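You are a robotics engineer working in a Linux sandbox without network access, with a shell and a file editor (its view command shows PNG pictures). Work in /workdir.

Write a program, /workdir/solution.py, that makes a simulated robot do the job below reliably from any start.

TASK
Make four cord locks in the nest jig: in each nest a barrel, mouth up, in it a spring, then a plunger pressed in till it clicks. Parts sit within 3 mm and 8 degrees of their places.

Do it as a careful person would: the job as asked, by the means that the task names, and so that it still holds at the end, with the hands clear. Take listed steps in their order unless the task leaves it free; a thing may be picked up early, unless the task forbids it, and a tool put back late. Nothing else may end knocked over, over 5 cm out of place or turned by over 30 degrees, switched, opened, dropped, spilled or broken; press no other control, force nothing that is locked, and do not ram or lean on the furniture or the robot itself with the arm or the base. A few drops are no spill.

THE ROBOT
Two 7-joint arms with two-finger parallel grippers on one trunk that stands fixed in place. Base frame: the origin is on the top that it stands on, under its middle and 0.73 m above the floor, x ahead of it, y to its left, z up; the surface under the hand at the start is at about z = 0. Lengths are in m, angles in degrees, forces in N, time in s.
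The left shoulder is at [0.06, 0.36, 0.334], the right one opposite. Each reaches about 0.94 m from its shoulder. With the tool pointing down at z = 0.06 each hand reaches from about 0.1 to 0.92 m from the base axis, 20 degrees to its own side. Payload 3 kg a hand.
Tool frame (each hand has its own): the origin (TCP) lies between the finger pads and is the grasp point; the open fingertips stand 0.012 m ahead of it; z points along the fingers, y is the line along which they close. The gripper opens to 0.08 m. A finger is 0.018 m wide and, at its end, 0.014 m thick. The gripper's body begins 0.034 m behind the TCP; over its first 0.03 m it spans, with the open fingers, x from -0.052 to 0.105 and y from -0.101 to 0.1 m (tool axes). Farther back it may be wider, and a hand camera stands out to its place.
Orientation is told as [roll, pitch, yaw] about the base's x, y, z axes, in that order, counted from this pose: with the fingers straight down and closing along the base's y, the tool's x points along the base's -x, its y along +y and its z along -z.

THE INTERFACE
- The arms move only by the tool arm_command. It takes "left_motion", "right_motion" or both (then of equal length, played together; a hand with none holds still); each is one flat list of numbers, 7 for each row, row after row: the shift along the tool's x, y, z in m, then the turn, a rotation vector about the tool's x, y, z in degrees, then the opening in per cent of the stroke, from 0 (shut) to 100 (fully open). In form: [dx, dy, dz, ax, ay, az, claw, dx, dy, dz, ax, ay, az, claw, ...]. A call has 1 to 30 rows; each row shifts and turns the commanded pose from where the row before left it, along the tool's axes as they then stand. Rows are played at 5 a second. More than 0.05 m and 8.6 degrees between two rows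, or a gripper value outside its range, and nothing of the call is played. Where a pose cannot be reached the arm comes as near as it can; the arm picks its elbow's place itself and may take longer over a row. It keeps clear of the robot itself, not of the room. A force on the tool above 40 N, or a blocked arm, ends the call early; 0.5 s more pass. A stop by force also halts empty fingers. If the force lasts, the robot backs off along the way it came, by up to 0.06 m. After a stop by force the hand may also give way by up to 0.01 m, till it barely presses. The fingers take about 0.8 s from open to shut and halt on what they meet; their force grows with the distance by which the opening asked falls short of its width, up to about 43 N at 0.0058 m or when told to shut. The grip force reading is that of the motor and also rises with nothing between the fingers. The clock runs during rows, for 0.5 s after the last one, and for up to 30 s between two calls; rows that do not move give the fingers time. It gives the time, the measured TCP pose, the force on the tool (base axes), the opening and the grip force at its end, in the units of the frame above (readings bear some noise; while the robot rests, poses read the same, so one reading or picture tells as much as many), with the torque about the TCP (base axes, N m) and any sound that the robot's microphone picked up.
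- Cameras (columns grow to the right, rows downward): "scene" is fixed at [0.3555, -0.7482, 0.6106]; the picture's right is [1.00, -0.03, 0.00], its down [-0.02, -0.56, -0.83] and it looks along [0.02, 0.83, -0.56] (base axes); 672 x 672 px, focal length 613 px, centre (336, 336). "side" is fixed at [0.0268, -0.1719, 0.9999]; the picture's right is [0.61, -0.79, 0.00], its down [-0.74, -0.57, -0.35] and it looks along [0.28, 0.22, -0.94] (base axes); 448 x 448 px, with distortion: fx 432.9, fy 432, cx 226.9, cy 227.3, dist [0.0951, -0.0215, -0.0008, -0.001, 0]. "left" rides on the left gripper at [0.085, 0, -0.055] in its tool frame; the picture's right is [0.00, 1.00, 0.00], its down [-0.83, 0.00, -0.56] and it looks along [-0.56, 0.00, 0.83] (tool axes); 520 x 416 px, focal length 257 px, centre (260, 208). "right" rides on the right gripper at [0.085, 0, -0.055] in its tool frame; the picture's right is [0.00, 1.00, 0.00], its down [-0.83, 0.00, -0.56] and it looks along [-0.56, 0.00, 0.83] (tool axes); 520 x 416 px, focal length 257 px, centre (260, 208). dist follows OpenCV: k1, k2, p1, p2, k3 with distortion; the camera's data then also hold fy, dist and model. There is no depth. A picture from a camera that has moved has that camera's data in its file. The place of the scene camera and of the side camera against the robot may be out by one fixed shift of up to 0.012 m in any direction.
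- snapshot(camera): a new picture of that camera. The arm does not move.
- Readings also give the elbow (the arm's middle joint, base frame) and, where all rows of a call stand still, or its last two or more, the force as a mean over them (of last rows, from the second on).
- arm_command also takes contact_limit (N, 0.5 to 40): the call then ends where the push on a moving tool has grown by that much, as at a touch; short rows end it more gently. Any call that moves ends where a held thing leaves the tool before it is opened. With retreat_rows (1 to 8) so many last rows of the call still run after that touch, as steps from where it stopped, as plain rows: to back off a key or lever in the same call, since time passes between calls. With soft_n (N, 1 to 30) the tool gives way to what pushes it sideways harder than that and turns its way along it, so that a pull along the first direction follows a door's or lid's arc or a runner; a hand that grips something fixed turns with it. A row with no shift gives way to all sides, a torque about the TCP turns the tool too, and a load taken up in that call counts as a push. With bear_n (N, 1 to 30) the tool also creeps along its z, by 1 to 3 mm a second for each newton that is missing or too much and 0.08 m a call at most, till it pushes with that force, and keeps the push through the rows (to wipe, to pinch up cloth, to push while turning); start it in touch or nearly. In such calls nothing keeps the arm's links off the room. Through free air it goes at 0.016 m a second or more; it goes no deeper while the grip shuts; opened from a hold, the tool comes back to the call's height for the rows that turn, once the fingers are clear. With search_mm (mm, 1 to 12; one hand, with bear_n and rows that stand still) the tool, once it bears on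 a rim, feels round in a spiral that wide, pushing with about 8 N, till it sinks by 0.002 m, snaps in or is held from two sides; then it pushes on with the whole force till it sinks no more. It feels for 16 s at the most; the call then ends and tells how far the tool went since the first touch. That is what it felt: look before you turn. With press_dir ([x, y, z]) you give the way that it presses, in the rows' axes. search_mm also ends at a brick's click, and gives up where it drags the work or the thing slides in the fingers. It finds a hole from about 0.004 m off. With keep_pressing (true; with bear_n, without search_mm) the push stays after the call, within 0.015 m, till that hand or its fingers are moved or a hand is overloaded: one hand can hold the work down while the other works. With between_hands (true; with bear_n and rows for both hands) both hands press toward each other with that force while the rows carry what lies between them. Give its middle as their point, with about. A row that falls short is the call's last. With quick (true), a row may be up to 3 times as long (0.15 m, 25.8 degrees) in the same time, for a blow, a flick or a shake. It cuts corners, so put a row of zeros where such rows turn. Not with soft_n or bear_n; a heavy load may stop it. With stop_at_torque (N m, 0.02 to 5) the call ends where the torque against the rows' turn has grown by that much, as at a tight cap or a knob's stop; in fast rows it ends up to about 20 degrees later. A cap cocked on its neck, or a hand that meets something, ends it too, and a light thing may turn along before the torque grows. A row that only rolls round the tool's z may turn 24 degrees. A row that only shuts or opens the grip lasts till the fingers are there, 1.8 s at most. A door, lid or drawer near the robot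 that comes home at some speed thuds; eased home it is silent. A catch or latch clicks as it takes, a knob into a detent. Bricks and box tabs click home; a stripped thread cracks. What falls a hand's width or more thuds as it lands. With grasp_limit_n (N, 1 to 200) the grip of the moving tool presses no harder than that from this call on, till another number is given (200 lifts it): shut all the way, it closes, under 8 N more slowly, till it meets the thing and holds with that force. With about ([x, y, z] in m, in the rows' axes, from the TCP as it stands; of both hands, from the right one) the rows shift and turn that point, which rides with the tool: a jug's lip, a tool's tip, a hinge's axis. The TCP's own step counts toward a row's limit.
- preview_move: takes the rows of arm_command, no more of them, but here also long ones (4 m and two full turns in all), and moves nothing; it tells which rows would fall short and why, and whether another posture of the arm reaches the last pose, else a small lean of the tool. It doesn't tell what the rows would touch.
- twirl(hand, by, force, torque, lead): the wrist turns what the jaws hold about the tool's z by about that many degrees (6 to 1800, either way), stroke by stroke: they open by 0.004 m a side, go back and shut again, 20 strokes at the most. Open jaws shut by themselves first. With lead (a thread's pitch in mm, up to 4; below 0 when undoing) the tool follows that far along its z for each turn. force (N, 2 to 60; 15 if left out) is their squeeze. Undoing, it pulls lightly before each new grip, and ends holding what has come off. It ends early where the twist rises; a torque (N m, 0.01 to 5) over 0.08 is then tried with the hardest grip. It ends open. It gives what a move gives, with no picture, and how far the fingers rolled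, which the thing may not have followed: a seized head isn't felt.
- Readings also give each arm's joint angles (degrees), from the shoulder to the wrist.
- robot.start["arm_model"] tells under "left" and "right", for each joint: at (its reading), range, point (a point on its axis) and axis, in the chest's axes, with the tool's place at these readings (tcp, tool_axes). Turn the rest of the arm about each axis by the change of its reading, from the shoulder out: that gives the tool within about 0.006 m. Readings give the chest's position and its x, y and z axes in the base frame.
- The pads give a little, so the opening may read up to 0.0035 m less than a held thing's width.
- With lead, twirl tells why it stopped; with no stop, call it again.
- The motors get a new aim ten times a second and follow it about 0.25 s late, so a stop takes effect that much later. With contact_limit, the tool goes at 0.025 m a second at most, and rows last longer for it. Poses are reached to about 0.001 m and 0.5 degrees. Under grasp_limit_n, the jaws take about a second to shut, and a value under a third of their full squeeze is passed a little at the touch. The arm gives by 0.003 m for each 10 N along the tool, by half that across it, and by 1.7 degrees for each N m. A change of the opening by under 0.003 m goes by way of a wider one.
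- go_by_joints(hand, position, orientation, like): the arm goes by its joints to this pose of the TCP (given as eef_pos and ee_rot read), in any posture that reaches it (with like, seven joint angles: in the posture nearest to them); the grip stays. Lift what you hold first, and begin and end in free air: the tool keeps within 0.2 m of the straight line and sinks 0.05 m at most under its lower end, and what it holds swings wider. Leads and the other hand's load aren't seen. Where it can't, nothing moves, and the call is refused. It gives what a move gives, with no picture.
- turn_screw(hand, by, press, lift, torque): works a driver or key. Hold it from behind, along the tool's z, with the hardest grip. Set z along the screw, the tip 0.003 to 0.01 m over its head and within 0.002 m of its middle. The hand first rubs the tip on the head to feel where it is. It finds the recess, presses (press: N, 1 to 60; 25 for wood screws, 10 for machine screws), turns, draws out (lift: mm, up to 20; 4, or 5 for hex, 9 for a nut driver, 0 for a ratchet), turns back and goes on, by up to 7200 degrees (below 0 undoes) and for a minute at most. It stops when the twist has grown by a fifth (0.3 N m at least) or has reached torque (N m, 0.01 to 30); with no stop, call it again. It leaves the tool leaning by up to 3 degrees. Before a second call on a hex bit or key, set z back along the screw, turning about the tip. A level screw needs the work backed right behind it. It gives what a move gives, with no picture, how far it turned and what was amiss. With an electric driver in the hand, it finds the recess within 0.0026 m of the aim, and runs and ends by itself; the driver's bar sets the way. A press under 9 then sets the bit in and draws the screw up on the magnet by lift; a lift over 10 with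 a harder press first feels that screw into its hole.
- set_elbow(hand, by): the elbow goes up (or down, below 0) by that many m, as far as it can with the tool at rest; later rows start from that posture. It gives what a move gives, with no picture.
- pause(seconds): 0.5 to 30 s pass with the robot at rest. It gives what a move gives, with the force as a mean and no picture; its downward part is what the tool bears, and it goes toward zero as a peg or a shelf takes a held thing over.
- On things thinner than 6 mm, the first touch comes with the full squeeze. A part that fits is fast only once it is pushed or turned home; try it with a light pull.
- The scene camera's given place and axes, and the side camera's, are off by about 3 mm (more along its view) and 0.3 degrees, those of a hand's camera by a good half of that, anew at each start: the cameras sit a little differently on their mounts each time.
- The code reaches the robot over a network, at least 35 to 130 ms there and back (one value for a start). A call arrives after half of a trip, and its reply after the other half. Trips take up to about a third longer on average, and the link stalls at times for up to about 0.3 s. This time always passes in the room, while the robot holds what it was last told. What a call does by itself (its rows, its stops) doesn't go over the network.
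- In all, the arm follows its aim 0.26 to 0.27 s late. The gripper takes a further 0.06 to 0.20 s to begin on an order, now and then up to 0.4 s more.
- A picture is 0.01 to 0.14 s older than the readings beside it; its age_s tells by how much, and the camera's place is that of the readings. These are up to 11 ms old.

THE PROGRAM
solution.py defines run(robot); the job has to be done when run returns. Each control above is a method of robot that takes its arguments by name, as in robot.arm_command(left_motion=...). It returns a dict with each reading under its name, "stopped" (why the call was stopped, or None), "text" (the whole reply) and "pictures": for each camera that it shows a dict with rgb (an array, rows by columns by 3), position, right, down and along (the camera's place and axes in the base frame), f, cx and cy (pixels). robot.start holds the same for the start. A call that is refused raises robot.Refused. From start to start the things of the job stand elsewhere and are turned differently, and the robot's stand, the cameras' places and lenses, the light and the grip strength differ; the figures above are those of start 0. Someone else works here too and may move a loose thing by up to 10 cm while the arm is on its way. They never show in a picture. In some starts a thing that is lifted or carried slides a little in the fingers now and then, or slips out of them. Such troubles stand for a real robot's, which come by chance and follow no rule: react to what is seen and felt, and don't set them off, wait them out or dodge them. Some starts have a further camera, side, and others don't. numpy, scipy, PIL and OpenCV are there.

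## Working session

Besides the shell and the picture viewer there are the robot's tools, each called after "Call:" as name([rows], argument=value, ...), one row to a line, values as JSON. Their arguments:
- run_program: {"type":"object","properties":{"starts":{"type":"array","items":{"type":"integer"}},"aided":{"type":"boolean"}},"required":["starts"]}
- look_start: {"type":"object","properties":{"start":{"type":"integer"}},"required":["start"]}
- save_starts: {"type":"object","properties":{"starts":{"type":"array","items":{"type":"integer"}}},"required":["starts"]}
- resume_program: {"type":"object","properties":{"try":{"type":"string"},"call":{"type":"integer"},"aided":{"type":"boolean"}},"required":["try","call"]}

Start 0 reads:
time: 0.0
left_eef_pos: [0.5148, 0.2713, 0.2821]
left_ee_rot: [0.0, 0.0, 0.0]
left_wrist_force: [0.1, -0.4, -0.8]
left_wrist_torque: [0.0, 0.01, 0.01]
left_gripper_width: 0.0801
left_gripper_force: 0.0
left_joint angles: [5.8, -10.9, 5.1, 138.7, 1.2, 52.1, 10.1]
left_elbow: [0.0814, 0.3497, 0.6601]
right_eef_pos: [0.6572, -0.206, 0.2666]
right_ee_rot: [0.0, 0.0, 0.0]
right_wrist_force: [0.3, 0.7, -0.8]
right_wrist_torque: [0.03, 0.03, 0.01]
right_gripper_width: 0.0799
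right_gripper_force: 0.0
right_joint angles: [10.1, 15.4, 4.7, 108.2, -1.5, 56.5, 15.4]
right_elbow: [0.2189, -0.3249, 0.6153]
chest position: [0.0001, -0.0002, 0.3341]
chest axes: [[1.0, 0.0, 0.0], [0.0, 1.0, 0.0], [0.0, 0.0, 1.0]]
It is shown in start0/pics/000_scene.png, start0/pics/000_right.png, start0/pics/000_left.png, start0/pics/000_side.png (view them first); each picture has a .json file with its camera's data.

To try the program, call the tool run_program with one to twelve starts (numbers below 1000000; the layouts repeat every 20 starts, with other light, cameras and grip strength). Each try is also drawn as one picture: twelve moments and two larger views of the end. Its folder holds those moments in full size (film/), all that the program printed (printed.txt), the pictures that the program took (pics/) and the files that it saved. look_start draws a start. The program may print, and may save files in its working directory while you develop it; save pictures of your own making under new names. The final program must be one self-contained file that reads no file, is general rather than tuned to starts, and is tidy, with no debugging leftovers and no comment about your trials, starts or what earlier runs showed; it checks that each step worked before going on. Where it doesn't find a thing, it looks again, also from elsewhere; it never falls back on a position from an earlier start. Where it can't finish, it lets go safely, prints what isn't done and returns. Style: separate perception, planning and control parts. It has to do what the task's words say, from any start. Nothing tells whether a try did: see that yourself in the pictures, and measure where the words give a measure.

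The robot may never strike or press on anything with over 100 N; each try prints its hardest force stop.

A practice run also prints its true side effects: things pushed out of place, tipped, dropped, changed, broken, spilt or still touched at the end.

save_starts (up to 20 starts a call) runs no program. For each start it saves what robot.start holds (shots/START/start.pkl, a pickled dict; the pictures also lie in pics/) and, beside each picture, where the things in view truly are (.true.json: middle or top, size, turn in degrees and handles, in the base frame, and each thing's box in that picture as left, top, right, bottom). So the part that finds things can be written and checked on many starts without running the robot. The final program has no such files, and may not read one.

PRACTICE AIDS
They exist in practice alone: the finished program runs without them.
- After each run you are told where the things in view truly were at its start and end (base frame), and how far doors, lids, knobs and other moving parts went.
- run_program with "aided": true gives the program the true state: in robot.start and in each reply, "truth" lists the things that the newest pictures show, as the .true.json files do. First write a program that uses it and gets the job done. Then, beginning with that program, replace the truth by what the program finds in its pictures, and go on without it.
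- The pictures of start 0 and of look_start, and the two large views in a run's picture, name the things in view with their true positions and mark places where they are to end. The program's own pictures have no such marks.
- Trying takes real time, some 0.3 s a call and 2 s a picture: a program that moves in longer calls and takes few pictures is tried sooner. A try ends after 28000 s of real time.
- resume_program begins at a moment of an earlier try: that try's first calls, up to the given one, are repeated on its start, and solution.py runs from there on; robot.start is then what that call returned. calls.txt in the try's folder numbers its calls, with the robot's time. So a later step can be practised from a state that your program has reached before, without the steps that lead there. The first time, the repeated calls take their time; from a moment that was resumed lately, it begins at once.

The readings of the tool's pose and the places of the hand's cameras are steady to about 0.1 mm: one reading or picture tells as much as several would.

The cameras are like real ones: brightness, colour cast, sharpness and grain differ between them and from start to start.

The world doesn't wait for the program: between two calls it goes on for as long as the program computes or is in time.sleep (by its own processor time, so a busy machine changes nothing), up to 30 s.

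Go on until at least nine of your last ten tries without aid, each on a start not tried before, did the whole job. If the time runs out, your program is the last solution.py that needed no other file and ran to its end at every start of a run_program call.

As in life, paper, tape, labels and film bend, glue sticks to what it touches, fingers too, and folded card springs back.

```bash
cd /workdir; ls -laR . | head -50; cat start0/pics/*.json; nproc; free -g
```

```text
.:
total 16
drwxr-xr-x  4 agent agent 4096 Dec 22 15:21 .
drwxr-xr-x 22 root  root  4096 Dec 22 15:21 ..
drwxr-xr-x  2 agent agent 4096 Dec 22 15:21 pics
drwxr-xr-x  3 agent agent 4096 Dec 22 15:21 start0

./pics:
total 8
drwxr-xr-x 2 agent agent 4096 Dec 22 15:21 .
drwxr-xr-x 4 agent agent 4096 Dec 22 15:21 ..

./start0:
total 12
drwxr-xr-x 3 agent agent 4096 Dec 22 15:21 .
drwxr-xr-x 4 agent agent 4096 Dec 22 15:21 ..
drwxr-xr-x 2 agent agent 4096 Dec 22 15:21 pics

./start0/pics:
total 1336
drwxr-xr-x 2 agent agent   4096 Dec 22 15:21 .
drwxr-xr-x 3 agent agent   4096 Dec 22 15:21 ..
-rw-r--r-- 1 agent agent    196 Jan  1  1970 000_left.json
-rw-r--r-- 1 agent agent 239952 Jan  1  1970 000_left.png
-rw-r--r-- 1 agent agent    193 Jan  1  1970 000_right.json
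-rw-r--r-- 1 agent agent 222929 Jan  1  1970 000_right.png
-rw-r--r-- 1 agent agent    199 Jan  1  1970 000_scene.json
-rw-r--r-- 1 agent agent 598685 Jan  1  1970 000_scene.png
-rw-r--r-- 1 agent agent    276 Jan  1  1970 000_side.json
-rw-r--r-- 1 agent agent 273797 Jan  1  1970 000_side.png
{"position": [0.4284, 0.2718, 0.3371], "right": [-0.0001, 1.0, 0.0008], "down": [0.8274, -0.0004, 0.5616], "along": [0.5616, 0.0006, -0.8274], "f": 256.8, "cx": 260.0, "cy": 208.0, "age_s": 0.112}{"position": [0.572, -0.2053, 0.3219], "right": [-0.0, 1.0, 0.0005], "down": [0.8274, -0.0003, 0.5615], "along": [0.5615, 0.0004, -0.8274], "f": 256.8, "cx": 260.0, "cy": 208.0, "age_s": 0.093}{"position": [0.3555, -0.7482, 0.6106], "right": [0.9996, -0.0281, 0.0], "down": [-0.0157, -0.5577, -0.8299], "along": [0.0233, 0.8296, -0.5579], "f": 612.8, "cx": 336.0, "cy": 336.0, "age_s": 0.106}{"position": [0.0268, -0.1719, 0.9999], "right": [0.6126, -0.7904, 0.0], "down": [-0.7395, -0.5732, -0.353], "along": [0.279, 0.2162, -0.9356], "f": 432.9, "cx": 226.9, "cy": 227.3, "fy": 432.0, "dist": [0.0951, -0.0215, -0.0008, -0.001, 0], "model": "radial", "age_s": 0.097}2
               total        used        free      shared  buff/cache   available
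Mem:               3           0           3           0           0           3
Swap:              0           0           0
```

View /workdir/start0/pics/000_scene.png

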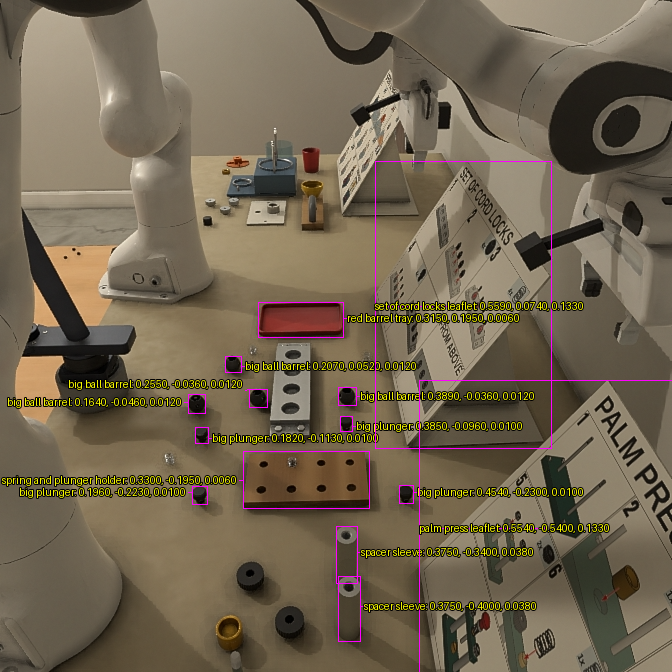

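View /workdir/start0/pics/000_right.png

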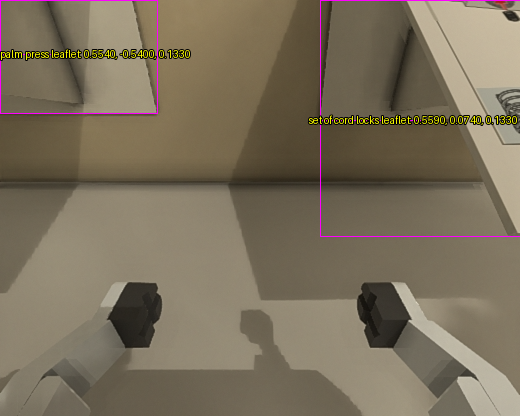

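View /workdir/start0/pics/000_left.png

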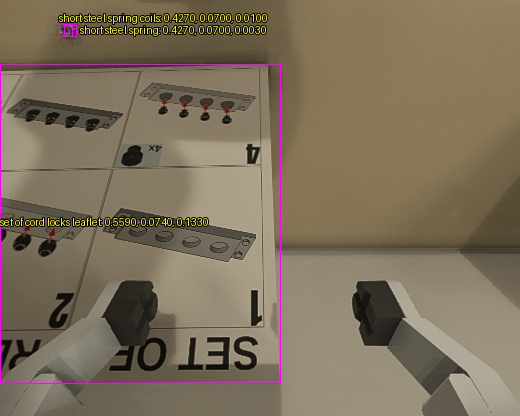

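View /workdir/start0/pics/000_side.png

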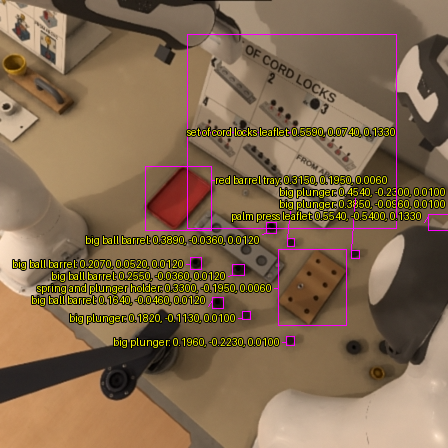

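Call:
save_starts(starts=[0,1,2,3,4,5,6,7,8,9,10,11,12,13,14,15,16,17,18,19])

```text
shots/0: start.pkl, pics/000_scene.true.json, pics/000_right.true.json, pics/000_left.true.json, pics/000_side.true.json
shots/1: start.pkl, pics/000_scene.true.json, pics/000_right.true.json, pics/000_left.true.json, pics/000_side.true.json
shots/2: start.pkl, pics/000_scene.true.json, pics/000_right.true.json, pics/000_left.true.json, pics/000_side.true.json
shots/3: start.pkl, pics/000_scene.true.json, pics/000_right.true.json, pics/000_left.true.json, pics/000_side.true.json
shots/4: start.pkl, pics/000_scene.true.json, pics/000_right.true.json, pics/000_left.true.json, pics/000_side.true.json
shots/5: start.pkl, pics/000_scene.true.json, pics/000_right.true.json, pics/000_left.true.json, pics/000_side.true.json
shots/6: start.pkl, pics/000_scene.true.json, pics/000_right.true.json, pics/000_left.true.json, pics/000_side.true.json
shots/7: start.pkl, pics/000_scene.true.json, pics/000_right.true.json, pics/000_left.true.json, pics/000_side.true.json
shots/8: start.pkl, pics/000_scene.true.json, pics/000_right.true.json, pics/000_left.true.json, pics/000_side.true.json
shots/9: start.pkl, pics/000_scene.true.json, pics/000_right.true.json, pics/000_left.true.json, pics/000_side.true.json
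shots/10: start.pkl, pics/000_scene.true.json, pics/000_right.true.json, pics/000_left.true.json, pics/000_side.true.json
shots/11: start.pkl, pics/000_scene.true.json, pics/000_right.true.json, pics/000_left.true.json, pics/000_side.true.json
shots/12: start.pkl, pics/000_scene.true.json, pics/000_right.true.json, pics/000_left.true.json, pics/000_side.true.json
shots/13: start.pkl, pics/000_scene.true.json, pics/000_right.true.json, pics/000_left.true.json, pics/000_side.true.json
shots/14: start.pkl, pics/000_scene.true.json, pics/000_right.true.json, pics/000_left.true.json, pics/000_side.true.json
shots/15: start.pkl, pics/000_scene.true.json, pics/000_right.true.json, pics/000_left.true.json, pics/000_side.true.json
shots/16: start.pkl, pics/000_scene.true.json, pics/000_right.true.json, pics/000_left.true.json, pics/000_side.true.json
shots/17: start.pkl, pics/000_scene.true.json, pics/000_right.true.json, pics/000_left.true.json, pics/000_side.true.json
shots/18: start.pkl, pics/000_scene.true.json, pics/000_right.true.json, pics/000_left.true.json, pics/000_side.true.json
shots/19: start.pkl, pics/000_scene.true.json, pics/000_right.true.json, pics/000_left.true.json, pics/000_side.true.json
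```

```bash
cd /workdir; ls shots/0/pics; cat shots/0/pics/000_scene.true.json; echo; cat shots/0/pics/000_left.true.json; python3 -c "
import pickle
d=pickle.load(open('shots/0/start.pkl','rb'))
for k,v in d.items():
    if k=='pictures':
        for c,p in v.items(): print(c,{a:(b if a!='rgb' else b.shape) for a,b in p.items()})
    else: print(k,repr(v))
"; python3 -c "import cv2,scipy,numpy,sys;print(cv2.__version__,scipy.__version__,numpy.__version__,sys.version)"; pip list 2>/dev/null
```

```text
000_left.json
000_left.png
000_left.true.json
000_right.json
000_right.png
000_right.true.json
000_scene.json
000_scene.png
000_scene.true.json
000_side.json
000_side.png
000_side.true.json
{"time_s": 0.0, "things": [{"name": "big ball barrel", "centre": [0.164, -0.046, 0.012], "size": [0.026, 0.025, 0.023], "yaw": 107.0, "tilt": 0, "foot_top_z": [0.0, 0.023], "box": [188, 394, 205, 413]}, {"name": "big ball barrel", "centre": [0.389, -0.036, 0.012], "size": [0.026, 0.025, 0.023], "yaw": -152.0, "tilt": 0, "foot_top_z": [0.0, 0.023], "box": [338, 387, 356, 405]}, {"name": "big ball barrel", "centre": [0.255, -0.036, 0.012], "size": [0.026, 0.025, 0.023], "yaw": -39.0, "tilt": 0, "foot_top_z": [0.0, 0.023], "box": [249, 389, 267, 407]}, {"name": "short steel spring", "centre": [0.427, 0.07, 0.003], "size": [0.01, 0.01, 0.007], "yaw": 121.0, "tilt": 0, "foot_top_z": [0.0, 0.007]}, {"name": "big ball barrel", "centre": [0.207, 0.052, 0.012], "size": [0.026, 0.025, 0.023], "yaw": 166.0, "tilt": 0, "foot_top_z": [0.0, 0.023], "box": [225, 356, 241, 372]}, {"name": "big plunger", "centre": [0.182, -0.113, 0.01], "size": [0.018, 0.018, 0.019], "yaw": -10.0, "tilt": 0, "foot_top_z": [0.0, 0.019], "box": [195, 427, 208, 443]}, {"name": "big plunger", "centre": [0.385, -0.096, 0.01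], "size": [0.018, 0.018, 0.019], "yaw": 121.0, "tilt": 0, "foot_top_z": [0.0, 0.019], "box": [340, 416, 352, 431]}, {"name": "big plunger", "centre": [0.196, -0.223, 0.01], "size": [0.018, 0.018, 0.019], "yaw": -63.0, "tilt": 0, "foot_top_z": [0.0, 0.019], "box": [192, 486, 207, 504]}, {"name": "big plunger", "centre": [0.454, -0.23, 0.01], "size": [0.018, 0.018, 0.019], "yaw": -85.0, "tilt": 0, "foot_top_z": [0.0, 0.019], "box": [399, 485, 413, 503]}, {"name": "set of cord locks leaflet", "centre": [0.559, 0.074, 0.133], "size": [0.42, 0.193, 0.265], "yaw": -89.0, "tilt": 0, "foot_top_z": [0.0, 0.265], "box": [375, 161, 551, 448]}, {"name": "short steel spring coils", "centre": [0.427, 0.07, 0.01], "moves": "slides", "axis": [0.0, 0.0, -1.0], "now": 0.0, "shut_open": [0.0, 0.007]}, {"name": "red barrel tray", "centre": [0.315, 0.195, 0.006], "size": [0.1, 0.15, 0.011], "yaw": -90.0, "tilt": 0, "foot_top_z": [0.0, 0.011], "box": [258, 302, 343, 337]}, {"name": "spacer sleeve", "centre": [0.375, -0.34, 0.038], "size": [0.022, 0.022, 0.075], "yaw": 90.0, "tilt": 0, "foot_top_z": [0.0, 0.075], "box": [336, 526, 357, 583]}, {"name": "palm press leaflet", "centre": [0.554, -0.54, 0.133], "size": [0.42, 0.193, 0.265], "yaw": -90.0, "tilt": 0, "foot_top_z": [0.0, 0.265], "box": [419, 380, 672, 672]}, {"name": "spacer sleeve", "centre": [0.375, -0.4, 0.038], "size": [0.022, 0.022, 0.075], "yaw": 90.0, "tilt": 0, "foot_top_z": [0.0, 0.075], "box": [338, 576, 360, 641]}, {"name": "spring and plunger holder", "centre": [0.33, -0.195, 0.006], "size": [0.084, 0.156, 0.011], "yaw": -90.0, "tilt": 0, "foot_top_z": [0.0, 0.011], "box": [243, 451, 369, 508]}]}
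{"time_s": 0.0, "things": [{"name": "big ball barrel", "centre": [0.164, -0.046, 0.012], "size": [0.026, 0.025, 0.023], "yaw": 107.0, "tilt": 0, "foot_top_z": [0.0, 0.023]}, {"name": "big ball barrel", "centre": [0.389, -0.036, 0.012], "size": [0.026, 0.025, 0.023], "yaw": -152.0, "tilt": 0, "foot_top_z": [0.0, 0.023]}, {"name": "big ball barrel", "centre": [0.255, -0.036, 0.012], "size": [0.026, 0.025, 0.023], "yaw": -39.0, "tilt": 0, "foot_top_z": [0.0, 0.023]}, {"name": "short steel spring", "centre": [0.427, 0.07, 0.003], "size": [0.01, 0.01, 0.007], "yaw": 121.0, "tilt": 0, "foot_top_z": [0.0, 0.007], "box": [64, 25, 76, 36]}, {"name": "big ball barrel", "centre": [0.207, 0.052, 0.012], "size": [0.026, 0.025, 0.023], "yaw": 166.0, "tilt": 0, "foot_top_z": [0.0, 0.023]}, {"name": "big plunger", "centre": [0.182, -0.113, 0.01], "size": [0.018, 0.018, 0.019], "yaw": -10.0, "tilt": 0, "foot_top_z": [0.0, 0.019]}, {"name": "big plunger", "centre": [0.385, -0.096, 0.01], "size": [0.018, 0.018, 0.019], "yaw": 121.0, "tilt": 0, "foot_top_z": [0.0, 0.019]}, {"name": "big plunger", "centre": [0.196, -0.223, 0.01], "size": [0.018, 0.018, 0.019], "yaw": -63.0, "tilt": 0, "foot_top_z": [0.0, 0.019]}, {"name": "big plunger", "centre": [0.454, -0.23, 0.01], "size": [0.018, 0.018, 0.019], "yaw": -85.0, "tilt": 0, "foot_top_z": [0.0, 0.019]}, {"name": "set of cord locks leaflet", "centre": [0.559, 0.074, 0.133], "size": [0.42, 0.193, 0.265], "yaw": -89.0, "tilt": 0, "foot_top_z": [0.0, 0.265], "box": [0, 64, 280, 383]}, {"name": "short steel spring coils", "centre": [0.427, 0.07, 0.01], "moves": "slides", "axis": [0.0, 0.0, -1.0], "now": 0.0, "shut_open": [0.0, 0.007], "box": [59, 24, 72, 36]}, {"name": "red barrel tray", "centre": [0.315, 0.195, 0.006], "size": [0.1, 0.15, 0.011],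 "yaw": -90.0, "tilt": 0, "foot_top_z": [0.0, 0.011]}, {"name": "spacer sleeve", "centre": [0.375, -0.34, 0.038], "size": [0.022, 0.022, 0.075], "yaw": 90.0, "tilt": 0, "foot_top_z": [0.0, 0.075]}, {"name": "palm press leaflet", "centre": [0.554, -0.54, 0.133], "size": [0.42, 0.193, 0.265], "yaw": -90.0, "tilt": 0, "foot_top_z": [0.0, 0.265]}, {"name": "spacer sleeve", "centre": [0.375, -0.4, 0.038], "size": [0.022, 0.022, 0.075], "yaw": 90.0, "tilt": 0, "foot_top_z": [0.0, 0.075]}, {"name": "spring and plunger holder", "centre": [0.33, -0.195, 0.006], "size": [0.084, 0.156, 0.011], "yaw": -90.0, "tilt": 0, "foot_top_z": [0.0, 0.011]}]}stopped None
text 'time: 0.0\nleft_eef_pos: [0.5148, 0.2713, 0.2821]\nleft_ee_rot: [0.0, 0.0, 0.0]\nleft_wrist_force: [0.1, -0.4, -0.8]\nleft_wrist_torque: [0.0, 0.01, 0.01]\nleft_gripper_width: 0.0801\nleft_gripper_force: 0.0\nleft_joint angles: [5.8, -10.9, 5.1, 138.7, 1.2, 52.1, 10.1]\nleft_elbow: [0.0814, 0.3497, 0.6601]\nright_eef_pos: [0.6572, -0.206, 0.2666]\nright_ee_rot: [0.0, 0.0, 0.0]\nright_wrist_force: [0.3, 0.7, -0.8]\nright_wrist_torque: [0.03, 0.03, 0.01]\nright_gripper_width: 0.0799\nright_gripper_force: 0.0\nright_joint angles: [10.1, 15.4, 4.7, 108.2, -1.5, 56.5, 15.4]\nright_elbow: [0.2189, -0.3249, 0.6153]\nchest position: [0.0001, -0.0002, 0.3341]\nchest axes: [[1.0, 0.0, 0.0], [0.0, 1.0, 0.0], [0.0, 0.0, 1.0]]'
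time 0.0
left_eef_pos [0.5148, 0.2713, 0.2821]
left_ee_rot [0.0, 0.0, 0.0]
left_wrist_force [0.1, -0.4, -0.8]
left_wrist_torque [0.0, 0.01, 0.01]
left_gripper_width 0.0801
left_gripper_force 0.0
left_joint angles [5.8, -10.9, 5.1, 138.7, 1.2, 52.1, 10.1]
left_elbow [0.0814, 0.3497, 0.6601]
right_eef_pos [0.6572, -0.206, 0.2666]
right_ee_rot [0.0, 0.0, 0.0]
right_wrist_force [0.3, 0.7, -0.8]
right_wrist_torque [0.03, 0.03, 0.01]
right_gripper_width 0.0799
right_gripper_force 0.0
right_joint angles [10.1, 15.4, 4.7, 108.2, -1.5, 56.5, 15.4]
right_elbow [0.2189, -0.3249, 0.6153]
chest position [0.0001, -0.0002, 0.3341]
chest axes [[1.0, 0.0, 0.0], [0.0, 1.0, 0.0], [0.0, 0.0, 1.0]]
scene {'position': array([ 0.3555, -0.7482,  0.6106]), 'right': array([ 0.9996, -0.0281,  0.    ]), 'down': array([-0.0157, -0.5577, -0.8299]), 'along': array([ 0.0233,  0.8296, -0.5579]), 'f': 612.8, 'cx': 336.0, 'cy': 336.0, 'age_s': 0.106, 'rgb': (672, 672, 3)}
right {'position': array([ 0.572 , -0.2053,  0.3219]), 'right': array([-0.e+00,  1.e+00,  5.e-04]), 'down': array([ 8.274e-01, -3.000e-04,  5.615e-01]), 'along': array([ 5.615e-01,  4.000e-04, -8.274e-01]), 'f': 256.8, 'cx': 260.0, 'cy': 208.0, 'age_s': 0.093, 'rgb': (416, 520, 3)}
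left {'position': array([0.4284, 0.2718, 0.3371]), 'right': array([-1.e-04,  1.e+00,  8.e-04]), 'down': array([ 8.274e-01, -4.000e-04,  5.616e-01]), 'along': array([ 5.616e-01,  6.000e-04, -8.274e-01]), 'f': 256.8, 'cx': 260.0, 'cy': 208.0, 'age_s': 0.112, 'rgb': (416, 520, 3)}
side {'position': array([ 0.0268, -0.1719,  0.9999]), 'right': array([ 0.6126, -0.7904,  0.    ]), 'down': array([-0.7395, -0.5732, -0.353 ]), 'along': array([ 0.279 ,  0.2162, -0.9356]), 'f': 432.9, 'cx': 226.9, 'cy': 227.3, 'fy': 432.0, 'dist': array([ 0.0951, -0.0215, -0.0008, -0.001 ,  0.    ]), 'model': 'radial', 'age_s': 0.097, 'rgb': (448, 448, 3)}
arm_model {'left': {'at': [5.82, -10.89, 5.15, 138.74, 1.23, 52.11, 10.12], 'range': [[-164.0, 164.0], [-99.0, 99.0], [-164.0, 164.0], [6.0, 174.0], [-164.0, 164.0], [-33.0, 179.0], [-209.0, 119.0]], 'point': [[0.06, 0.36, 0.0], [0.06, 0.36, 0.0], [0.0006, 0.3661, 0.3103], [0.0802, 0.3505, 0.3259], [0.4281, 0.2866, 0.1551], [0.4281, 0.2866, 0.1551], [0.5147, 0.2712, 0.0481]], 'axis': [[0.0, 0.0, -1.0], [0.1014, 0.9948, 0.0], [0.1879, -0.0192, -0.982], [0.1886, 0.9819, 0.0169], [-0.7769, 0.1387, 0.6141], [0.1757, 0.9844, 0.0], [0.0, 0.0, 1.0]], 'slides': [False, False, False, False, False, False, False], 'tcp': [0.5147, 0.2711, -0.0519], 'tool_axes': [[-1.0, 0.0, 0.0], [0.0, 1.0, 0.0], [0.0, 0.0, -1.0]]}, 'right': {'at': [10.1, 15.38, 4.66, 108.18, -1.48, 56.5, 15.42], 'range': [[-164.0, 164.0], [-99.0, 99.0], [-164.0, 164.0], [6.0, 174.0], [-164.0, 164.0], [-33.0, 179.0], [-209.0, 119.0]], 'point': [[0.06, -0.36, 0.0], [0.06, -0.36, 0.0], [0.1425, -0.3453, 0.3047], [0.2194, -0.3248, 0.2829], [0.5725, -0.2296, 0.1397], [0.5725, -0.2296, 0.1397], [0.6574, -0.2062, 0.0327]], 'axis': [[0.0, 0.0, 1.0], [-0.1754, 0.9845, 0.0], [0.2611, 0.0465, 0.9642],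 [-0.252, 0.9675, 0.0216], [0.8039, 0.2217, -0.552], [-0.2659, 0.964, 0.0], [0.0, 0.0, -1.0]], 'slides': [False, False, False, False, False, False, False], 'tcp': [0.6574, -0.2062, -0.0673], 'tool_axes': [[-1.0, 0.0, 0.0], [0.0, 1.0, 0.0], [0.0, 0.0, -1.0]]}}
4.12.0 1.16.1 2.3.5 3.13.15 (main, Aug  5 2026, 12:25:43) [GCC 15.3.0]
```

```bash
cd /workdir; python3 -c "
import json,pickle
for s in range(20):
    d=pickle.load(open(f'shots/{s}/start.pkl','rb'))
    print('==',s,d['left_eef_pos'],d['left_ee_rot'],d['right_eef_pos'],d['right_ee_rot'],list(d['pictures']), d['pictures']['scene']['position'],d['pictures']['left']['f'],d['pictures']['right']['f'], d['chest position'])
    t=json.load(open(f'shots/{s}/pics/000_scene.true.json'))['things']
    for x in sorted(t,key=lambda x:x['name']):
        if 'size' in x: print('   ',x['name'],x['centre'],x['size'],x['yaw'],x['tilt'])
" > all.txt; head -130 all.txt; grep == all.txt;  grep -v == all.txt | sed 's/\[[^]]*\]//' | awk -F']' '{print $1}' | sort | uniq -c
```

```text
== 0 [0.5148, 0.2713, 0.2821] [0.0, 0.0, 0.0] [0.6572, -0.206, 0.2666] [0.0, 0.0, 0.0] ['scene', 'right', 'left', 'side'] [ 0.3555 -0.7482  0.6106] 256.8 256.8 [0.0001, -0.0002, 0.3341]
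    big ball barrel [0.164, -0.046, 0.012] [0.026, 0.025, 0.023] 107.0 0
    big ball barrel [0.389, -0.036, 0.012] [0.026, 0.025, 0.023] -152.0 0
    big ball barrel [0.255, -0.036, 0.012] [0.026, 0.025, 0.023] -39.0 0
    big ball barrel [0.207, 0.052, 0.012] [0.026, 0.025, 0.023] 166.0 0
    big plunger [0.182, -0.113, 0.01] [0.018, 0.018, 0.019] -10.0 0
    big plunger [0.385, -0.096, 0.01] [0.018, 0.018, 0.019] 121.0 0
    big plunger [0.196, -0.223, 0.01] [0.018, 0.018, 0.019] -63.0 0
    big plunger [0.454, -0.23, 0.01] [0.018, 0.018, 0.019] -85.0 0
    palm press leaflet [0.554, -0.54, 0.133] [0.42, 0.193, 0.265] -90.0 0
    red barrel tray [0.315, 0.195, 0.006] [0.1, 0.15, 0.011] -90.0 0
    set of cord locks leaflet [0.559, 0.074, 0.133] [0.42, 0.193, 0.265] -89.0 0
    short steel spring [0.427, 0.07, 0.003] [0.01, 0.01, 0.007] 121.0 0
    spacer sleeve [0.375, -0.34, 0.038] [0.022, 0.022, 0.075] 90.0 0
    spacer sleeve [0.375, -0.4, 0.038] [0.022, 0.022, 0.075] 90.0 0
    spring and plunger holder [0.33, -0.195, 0.006] [0.084, 0.156, 0.011] -90.0 0
== 1 [0.5437, 0.1332, 0.303] [0.0, 0.0, 0.0] [0.4875, -0.3391, 0.2567] [0.0, 0.0, 0.0] ['scene', 'right', 'left', 'side'] [0.1902 0.6281 0.6109] 256.8 256.8 [-0.0, 0.0001, 0.334]
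    big ball barrel [0.294, 0.137, 0.016] [0.026, 0.025, 0.023] 79.0 0
    big ball barrel [0.398, 0.207, 0.012] [0.026, 0.025, 0.023] 71.0 0
    big ball barrel [0.379, -0.119, 0.012] [0.026, 0.025, 0.023] -19.0 0
    big ball barrel [0.179, -0.014, 0.012] [0.026, 0.025, 0.023] 45.0 0
    big plunger [0.201, -0.122, 0.01] [0.018, 0.018, 0.019] 138.0 0
    big plunger [0.257, -0.085, 0.01] [0.018, 0.018, 0.019] 22.0 0
    big plunger [0.206, -0.165, 0.01] [0.018, 0.018, 0.019] -29.0 0
    big plunger [0.407, -0.061, 0.01] [0.018, 0.018, 0.019] -167.0 0
    short steel spring [0.388, -0.202, 0.003] [0.01, 0.01, 0.007] -13.0 0
    short steel spring [0.407, -0.166, 0.003] [0.01, 0.01, 0.007] -143.0 0
    short steel spring [0.409, -0.406, 0.003] [0.01, 0.01, 0.007] 102.0 0
    spacer sleeve [0.375, -0.44, 0.038] [0.022, 0.022, 0.075] 90.0 0
    spacer sleeve [0.375, -0.5, 0.038] [0.022, 0.022, 0.075] 90.0 0
    spring and plunger holder [0.33, -0.295, 0.006] [0.084, 0.156, 0.011] -90.0 0
== 2 [0.55, 0.1047, 0.2788] [0.0, 0.0, 0.0] [0.4345, -0.2807, 0.2561] [0.0, 0.0, 0.0] ['scene', 'right', 'left', 'side'] [ 0.2247 -0.7371  0.5659] 256.8 256.8 [0.0001, 0.0001, 0.3339]
    big ball barrel [0.405, -0.028, 0.012] [0.026, 0.025, 0.023] -136.0 0
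    big ball barrel [0.176, 0.15, 0.012] [0.026, 0.025, 0.023] 128.0 0
    big ball barrel [0.235, 0.052, 0.012] [0.026, 0.025, 0.023] -145.0 0
    big ball barrel [0.412, 0.101, 0.012] [0.026, 0.025, 0.023] -135.0 0
    big plunger [0.407, 0.042, 0.01] [0.018, 0.018, 0.019] 105.0 0
    big plunger [0.555, -0.163, 0.01] [0.018, 0.018, 0.019] 9.0 0
    big plunger [0.168, -0.126, 0.01] [0.018, 0.018, 0.019] -172.0 0
    big plunger [0.424, -0.241, 0.01] [0.018, 0.018, 0.019] 48.0 0
    black thumb nut [0.315, -0.345, 0.008] [0.03, 0.03, 0.015] 90.0 0
    palm press leaflet [0.554, -0.49, 0.133] [0.42, 0.193, 0.265] -90.0 0
    set of cord locks leaflet [0.547, 0.102, 0.133] [0.42, 0.193, 0.265] -89.0 0
    short steel spring [0.22, -0.236, 0.003] [0.01, 0.01, 0.007] 152.0 0
    short steel spring [0.188, 0.041, 0.003] [0.01, 0.01, 0.007] 91.0 0
    short steel spring [0.254, -0.068, 0.003] [0.01, 0.01, 0.007] -120.0 0
    spacer sleeve [0.375, -0.29, 0.038] [0.022, 0.022, 0.075] 90.0 0
    spacer sleeve [0.375, -0.35, 0.038] [0.022, 0.022, 0.075] 90.0 0
== 3 [0.6253, 0.2665, 0.2686] [0.0, 0.0, 0.0] [0.587, -0.1289, 0.3175] [0.0, 0.0, 0.0] ['scene', 'right', 'left', 'side'] [0.4705 0.7594 0.5973] 256.8 256.8 [-0.0, -0.0001, 0.334]
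    big ball barrel [0.186, -0.104, 0.012] [0.026, 0.025, 0.023] -74.0 0
    big ball barrel [0.102, 0.129, 0.012] [0.026, 0.025, 0.023] -176.0 0
    big ball barrel [0.283, 0.324, 0.012] [0.026, 0.025, 0.023] -21.0 0
    big ball barrel [0.32, 0.275, 0.012] [0.026, 0.025, 0.023] -85.0 0
    big plunger [0.346, 0.055, 0.01] [0.018, 0.018, 0.019] -36.0 0
    big plunger [0.386, 0.002, 0.01] [0.018, 0.018, 0.019] 42.0 0
    big plunger [0.346, -0.057, 0.01] [0.018, 0.018, 0.019] -127.0 0
    big plunger [0.326, 0.103, 0.01] [0.018, 0.018, 0.019] -7.0 0
    set of cord locks leaflet [0.529, -0.043, 0.133] [0.42, 0.193, 0.265] -90.0 0
    short steel spring [0.297, 0.033, 0.003] [0.01, 0.01, 0.007] 138.0 0
    short steel spring [0.19, 0.053, 0.003] [0.01, 0.01, 0.007] 102.0 0
    spacer sleeve [0.325, -0.34, 0.038] [0.022, 0.022, 0.075] 90.0 0
    spring and plunger holder [0.28, -0.195, 0.006] [0.084, 0.156, 0.011] -90.0 0
== 4 [0.519, 0.2779, 0.2791] [0.0, 0.0, 0.0] [0.5897, -0.1295, 0.2477] [0.0, 0.0, 0.0] ['scene', 'right', 'left', 'side'] [0.4116 0.6532 0.7117] 256.8 256.8 [0.0001, -0.0002, 0.3337]
    big ball barrel [0.239, 0.103, 0.016] [0.026, 0.025, 0.023] 159.0 0
    big ball barrel [0.43, 0.127, 0.012] [0.026, 0.025, 0.023] -91.0 0
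    big ball barrel [0.086, 0.046, 0.012] [0.026, 0.025, 0.023] -16.0 0
    big ball barrel [0.062, 0.125, 0.012] [0.026, 0.025, 0.023] -25.0 0
    big plunger [0.126, -0.154, 0.01] [0.018, 0.018, 0.019] 59.0 0
    big plunger [0.191, -0.049, 0.01] [0.018, 0.018, 0.019] -63.0 0
    big plunger [0.303, -0.107, 0.01] [0.018, 0.018, 0.019] -82.0 0
    big plunger [0.098, -0.087, 0.01] [0.018, 0.018, 0.019] -168.0 0
    red barrel tray [0.264, 0.136, 0.006] [0.1, 0.15, 0.011] -90.0 0
    set of cord locks leaflet [0.501, -0.12, 0.133] [0.42, 0.193, 0.265] -86.0 0
    short steel spring [0.321, -0.036, 0.003] [0.01, 0.01, 0.007] -152.0 0
    short steel spring [0.358, -0.005, 0.003] [0.01, 0.01, 0.007] 113.0 0
    spacer sleeve [0.325, -0.39, 0.038] [0.022, 0.022, 0.075] 90.0 0
    spring and plunger holder [0.28, -0.245, 0.006] [0.084, 0.156, 0.011] -90.0 0
== 5 [0.5578, 0.3741, 0.247] [0.0, 0.0, 0.0] [0.643, -0.2644, 0.2633] [0.0, 0.0, 0.0] ['scene', 'right', 'left', 'side'] [0.4435 0.8401 0.6544] 256.8 256.8 [-0.0001, 0.0001, 0.3339]
    big ball barrel [0.152, -0.024, 0.012] [0.026, 0.025, 0.023] 50.0 0
    big ball barrel [0.195, 0.097, 0.012] [0.026, 0.025, 0.023] 114.0 0
    big ball barrel [0.34, 0.342, 0.012] [0.026, 0.025, 0.023] 49.0 0
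    big ball barrel [0.365, 0.025, 0.012] [0.026, 0.025, 0.023] -179.0 0
    big plunger [0.376, 0.116, 0.01] [0.018, 0.018, 0.019] -1.0 0
    big plunger [0.206, 0.036, 0.01] [0.018, 0.018, 0.019] 118.0 0
    big plunger [0.349, 0.068, 0.01] [0.018, 0.018, 0.019] 45.0 0
    big plunger [0.229, 0.103, 0.01] [0.018, 0.018, 0.019] 97.0 180
    palm press leaflet [0.554, -0.49, 0.133] [0.42, 0.193, 0.265] -90.0 0
    red barrel tray [0.315, 0.245, 0.006] [0.1, 0.15, 0.011] -90.0 0
    set of cord locks leaflet [0.593, 0.063, 0.133] [0.42, 0.193, 0.265] -80.0 0
    short steel spring [0.169, 0.032, 0.003] [0.01, 0.01, 0.007] 59.0 0
    short steel spring [0.397, 0.065, 0.003] [0.01, 0.01, 0.007] -176.0 0
    spacer sleeve [0.375, -0.29, 0.038] [0.022, 0.022, 0.075] 90.0 0
    spacer sleeve [0.375, -0.35, 0.038] [0.022, 0.022, 0.075] 90.0 0
== 6 [0.6012, 0.2498, 0.3374] [0.0, 0.0, 0.0] [0.5528, -0.2351, 0.3462] [0.0, 0.0, 0.0] ['scene', 'right', 'left', 'side'] [ 0.3225 -0.6263  0.8757] 256.8 256.8 [-0.0002, 0.0, 0.3339]
    big ball barrel [0.393, 0.039, 0.012] [0.026, 0.025, 0.023] 167.0 0
    big ball barrel [0.181, 0.076, 0.012] [0.026, 0.025, 0.023] -119.0 0
    big ball barrel [0.451, 0.211, 0.012] [0.026, 0.025, 0.023] -43.0 0
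    big ball barrel [0.376, 0.087, 0.012] [0.026, 0.025, 0.023] -176.0 0
    big plunger [0.135, -0.088, 0.01] [0.018, 0.018, 0.019] -176.0 0
    big plunger [0.122, -0.014, 0.01] [0.018, 0.018, 0.019] 28.0 0
    big plunger [0.411, -0.292, 0.01] [0.018, 0.018, 0.019] 120.0 0
    big plunger [0.207, -0.033, 0.01] [0.018, 0.018, 0.019] 21.0 0
    set of cord locks leaflet [0.569, -0.047, 0.133] [0.42, 0.193, 0.265] -96.0 0
    short steel spring [0.175, -0.109, 0.003] [0.01, 0.01, 0.007] -158.0 0
    short steel spring [0.177, -0.174, 0.003] [0.01, 0.01, 0.007] -20.0 0
    short steel spring [0.406, -0.122, 0.003] [0.01, 0.01, 0.007] -54.0 0
    short steel spring [0.384, -0.071, 0.003] [0.01, 0.01, 0.007] 25.0 0
    spacer sleeve [0.375, -0.34, 0.038] [0.022, 0.022, 0.075] 90.0 0
    spacer sleeve [0.375, -0.4, 0.038] [0.022, 0.022, 0.075] 90.0 0
== 7 [0.5054, 0.1414, 0.239] [0.0, 0.0, 0.0] [0.4752, -0.3035, 0.3228] [0.0, 0.0, 0.0] ['scene', 'right', 'left', 'side'] [ 0.2185 -0.583   0.8194] 256.8 256.8 [0.0, -0.0001, 0.3339]
    big ball barrel [0.23, 0.035, 0.012] [0.026, 0.025, 0.023] -110.0 0
    big ball barrel [0.409, -0.01, 0.012] [0.026, 0.025, 0.023] 86.0 0
    big ball barrel [0.384, 0.284, 0.012] [0.026, 0.025, 0.023] 24.0 0
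    big ball barrel [0.213, -0.034, 0.012] [0.026, 0.025, 0.023] 130.0 0
    big plunger [0.374, -0.083, 0.01] [0.018, 0.018, 0.019] 27.0 0
    big plunger [0.404, 0.038, 0.01] [0.018, 0.018, 0.019] -78.0 0
    big plunger [0.131, -0.255, 0.01] [0.018, 0.018, 0.019] -143.0 0
    big plunger [0.483, -0.233, 0.01] [0.018, 0.018, 0.019] 74.0 0
    palm press leaflet [0.554, -0.54, 0.133] [0.42, 0.193, 0.265] -90.0 0
    red barrel tray [0.315, 0.195, 0.006] [0.1, 0.15, 0.011] -90.0 0
    set of cord locks leaflet [0.585, 0.025, 0.133] [0.42, 0.193, 0.265] -101.0 0
    short steel spring [0.154, -0.19, 0.003] [0.01, 0.01, 0.007] -104.0 0
    short steel spring [0.376, -0.27, 0.003] [0.01, 0.01, 0.007] 81.0 0
    spacer sleeve [0.375, -0.34, 0.038] [0.022, 0.022, 0.075] 90.0 0
    spacer sleeve [0.375, -0.4, 0.038] [0.022, 0.022, 0.075] 90.0 0
== 8 [0.4971, 0.4237, 0.3265] [0.0, 0.0, 0.0] [0.5233, -0.1412, 0.313] [0.0, 0.0, 0.0] ['scene', 'right', 'left', 'side'] [ 0.3219 -0.5848  0.6539] 256.8 256.8 [0.0002, -0.0001, 0.3339]
    big ball barrel [0.49, 0.279, 0.012] [0.026, 0.025, 0.023] -34.0 0
    big ball barrel [0.35, -0.109, 0.012] [0.026, 0.025, 0.023] 124.0 0
    big ball barrel [0.112, 0.229, 0.012] [0.026, 0.025, 0.023] 28.0 0
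    big ball barrel [0.178, 0.073, 0.012] [0.026, 0.025, 0.023] 66.0 0
== 0 [0.5148, 0.2713, 0.2821] [0.0, 0.0, 0.0] [0.6572, -0.206, 0.2666] [0.0, 0.0, 0.0] ['scene', 'right', 'left', 'side'] [ 0.3555 -0.7482  0.6106] 256.8 256.8 [0.0001, -0.0002, 0.3341]
== 1 [0.5437, 0.1332, 0.303] [0.0, 0.0, 0.0] [0.4875, -0.3391, 0.2567] [0.0, 0.0, 0.0] ['scene', 'right', 'left', 'side'] [0.1902 0.6281 0.6109] 256.8 256.8 [-0.0, 0.0001, 0.334]
== 2 [0.55, 0.1047, 0.2788] [0.0, 0.0, 0.0] [0.4345, -0.2807, 0.2561] [0.0, 0.0, 0.0] ['scene', 'right', 'left', 'side'] [ 0.2247 -0.7371  0.5659] 256.8 256.8 [0.0001, 0.0001, 0.3339]
== 3 [0.6253, 0.2665, 0.2686] [0.0, 0.0, 0.0] [0.587, -0.1289, 0.3175] [0.0, 0.0, 0.0] ['scene', 'right', 'left', 'side'] [0.4705 0.7594 0.5973] 256.8 256.8 [-0.0, -0.0001, 0.334]
== 4 [0.519, 0.2779, 0.2791] [0.0, 0.0, 0.0] [0.5897, -0.1295, 0.2477] [0.0, 0.0, 0.0] ['scene', 'right', 'left', 'side'] [0.4116 0.6532 0.7117] 256.8 256.8 [0.0001, -0.0002, 0.3337]
== 5 [0.5578, 0.3741, 0.247] [0.0, 0.0, 0.0] [0.643, -0.2644, 0.2633] [0.0, 0.0, 0.0] ['scene', 'right', 'left', 'side'] [0.4435 0.8401 0.6544] 256.8 256.8 [-0.0001, 0.0001, 0.3339]
== 6 [0.6012, 0.2498, 0.3374] [0.0, 0.0, 0.0] [0.5528, -0.2351, 0.3462] [0.0, 0.0, 0.0] ['scene', 'right', 'left', 'side'] [ 0.3225 -0.6263  0.8757] 256.8 256.8 [-0.0002, 0.0, 0.3339]
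== 7 [0.5054, 0.1414, 0.239] [0.0, 0.0, 0.0] [0.4752, -0.3035, 0.3228] [0.0, 0.0, 0.0] ['scene', 'right', 'left', 'side'] [ 0.2185 -0.583   0.8194] 256.8 256.8 [0.0, -0.0001, 0.3339]
== 8 [0.4971, 0.4237, 0.3265] [0.0, 0.0, 0.0] [0.5233, -0.1412, 0.313] [0.0, 0.0, 0.0] ['scene', 'right', 'left', 'side'] [ 0.3219 -0.5848  0.6539] 256.8 256.8 [0.0002, -0.0001, 0.3339]
== 9 [0.5487, 0.3324, 0.287] [0.0, 0.0, 0.0] [0.5273, -0.0626, 0.2586] [0.0, 0.0, 0.0] ['scene', 'right', 'left', 'side'] [ 0.2448 -0.7675  0.6866] 256.8 256.8 [-0.0001, 0.0001, 0.3341]
== 10 [0.6497, 0.1705, 0.2433] [0.0, 0.0, 0.0] [0.5571, -0.3621, 0.2732] [0.0, 0.0, 0.0] ['scene', 'right', 'left', 'side'] [ 0.3658 -0.7198  0.7114] 256.8 256.8 [-0.0001, -0.0, 0.3341]
== 11 [0.505, 0.4421, 0.2852] [0.0, 0.0, 0.0] [0.6576, -0.1098, 0.257] [0.0, 0.0, 0.0] ['scene', 'right', 'left', 'side'] [ 0.3895 -0.9045  0.8797] 256.8 256.8 [0.0, -0.0002, 0.3342]
== 12 [0.4989, 0.2538, 0.2815] [0.0, 0.0, 0.0] [0.6194, -0.2146, 0.2643] [0.0, 0.0, 0.0] ['scene', 'right', 'left', 'side'] [ 0.427  -0.9915  0.8623] 256.8 256.8 [0.0, 0.0001, 0.334]
== 13 [0.4555, 0.2802, 0.3146] [0.0, 0.0, 0.0] [0.5392, -0.1473, 0.3013] [0.0, 0.0, 0.0] ['scene', 'right', 'left', 'side'] [ 0.263  -0.6765  0.6847] 256.8 256.8 [-0.0, -0.0001, 0.3339]
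== 14 [0.5155, 0.1906, 0.2753] [0.0, 0.0, 0.0] [0.5049, -0.2637, 0.2827] [0.0, 0.0, 0.0] ['scene', 'right', 'left', 'side'] [-0.1805  0.4106  0.8211] 256.8 256.8 [0.0001, -0.0001, 0.334]
== 15 [0.5958, 0.3332, 0.3413] [0.0, 0.0, 0.0] [0.6311, -0.2905, 0.32] [0.0, 0.0, 0.0] ['scene', 'right', 'left', 'side'] [0.442  0.7741 0.6873] 256.8 256.8 [-0.0, 0.0001, 0.3339]
== 16 [0.4846, -0.0236, 0.3291] [0.0, 0.0, 0.0] [0.4946, -0.4776, 0.2751] [0.0, 0.0, 0.0] ['scene', 'right', 'left', 'side'] [-0.1588  0.2522  0.7569] 256.8 256.8 [-0.0001, -0.0, 0.334]
== 17 [0.6522, -0.0076, 0.2846] [0.0, 0.0, 0.1] [0.4243, -0.4627, 0.2908] [0.0, 0.0, 0.0] ['scene', 'right', 'left', 'side'] [ 0.2017 -0.7732  0.7018] 256.8 256.8 [0.0001, 0.0001, 0.3341]
== 18 [0.5366, -0.0623, 0.3159] [0.0, 0.0, 0.0] [0.4694, -0.4805, 0.2828] [0.0, 0.0, 0.0] ['scene', 'right', 'left', 'side'] [0.2114 0.5172 0.6407] 256.8 256.8 [-0.0001, 0.0, 0.334]
== 19 [0.6364, 0.1413, 0.3409] [0.0, 0.0, 0.0] [0.5259, -0.3767, 0.3179] [0.0, 0.0, 0.0] ['scene', 'right', 'left', 'side'] [-0.2649  0.2416  0.8148] 256.8 256.8 [0.0, 0.0, 0.334]
     80     big ball barrel  [0.026, 0.025, 0.023
     79     big plunger  [0.018, 0.018, 0.019
      4     black thumb nut  [0.03, 0.03, 0.015
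      1     funnel and spout holder  [0.184, 0.052, 0.019
     10     palm press leaflet  [0.42, 0.193, 0.265
      6     red barrel tray  [0.1, 0.15, 0.011
     19     set of cord locks leaflet  [0.42, 0.193, 0.265
     48     short steel spring  [0.01, 0.01, 0.007
     33     spacer sleeve  [0.022, 0.022, 0.075
     11     spring and plunger holder  [0.084, 0.156, 0.011
      1     yellow inlet funnel  [0.056, 0.056, 0.05
```

```bash
cd /workdir; mkdir -p v; python3 -c "
import cv2,numpy as np
for k in range(2):
    ims=[cv2.resize(cv2.imread(f'shots/{s}/pics/000_scene.png'),(500,500),interpolation=cv2.INTER_AREA) for s in range(k*12,min(20,k*12+12))]
    cv2.imwrite(f'v/m{k}.png',np.vstack([np.hstack(ims[i:i+4]) for i in range(0,len(ims),4)]))
"
```

```text
(no output)
```

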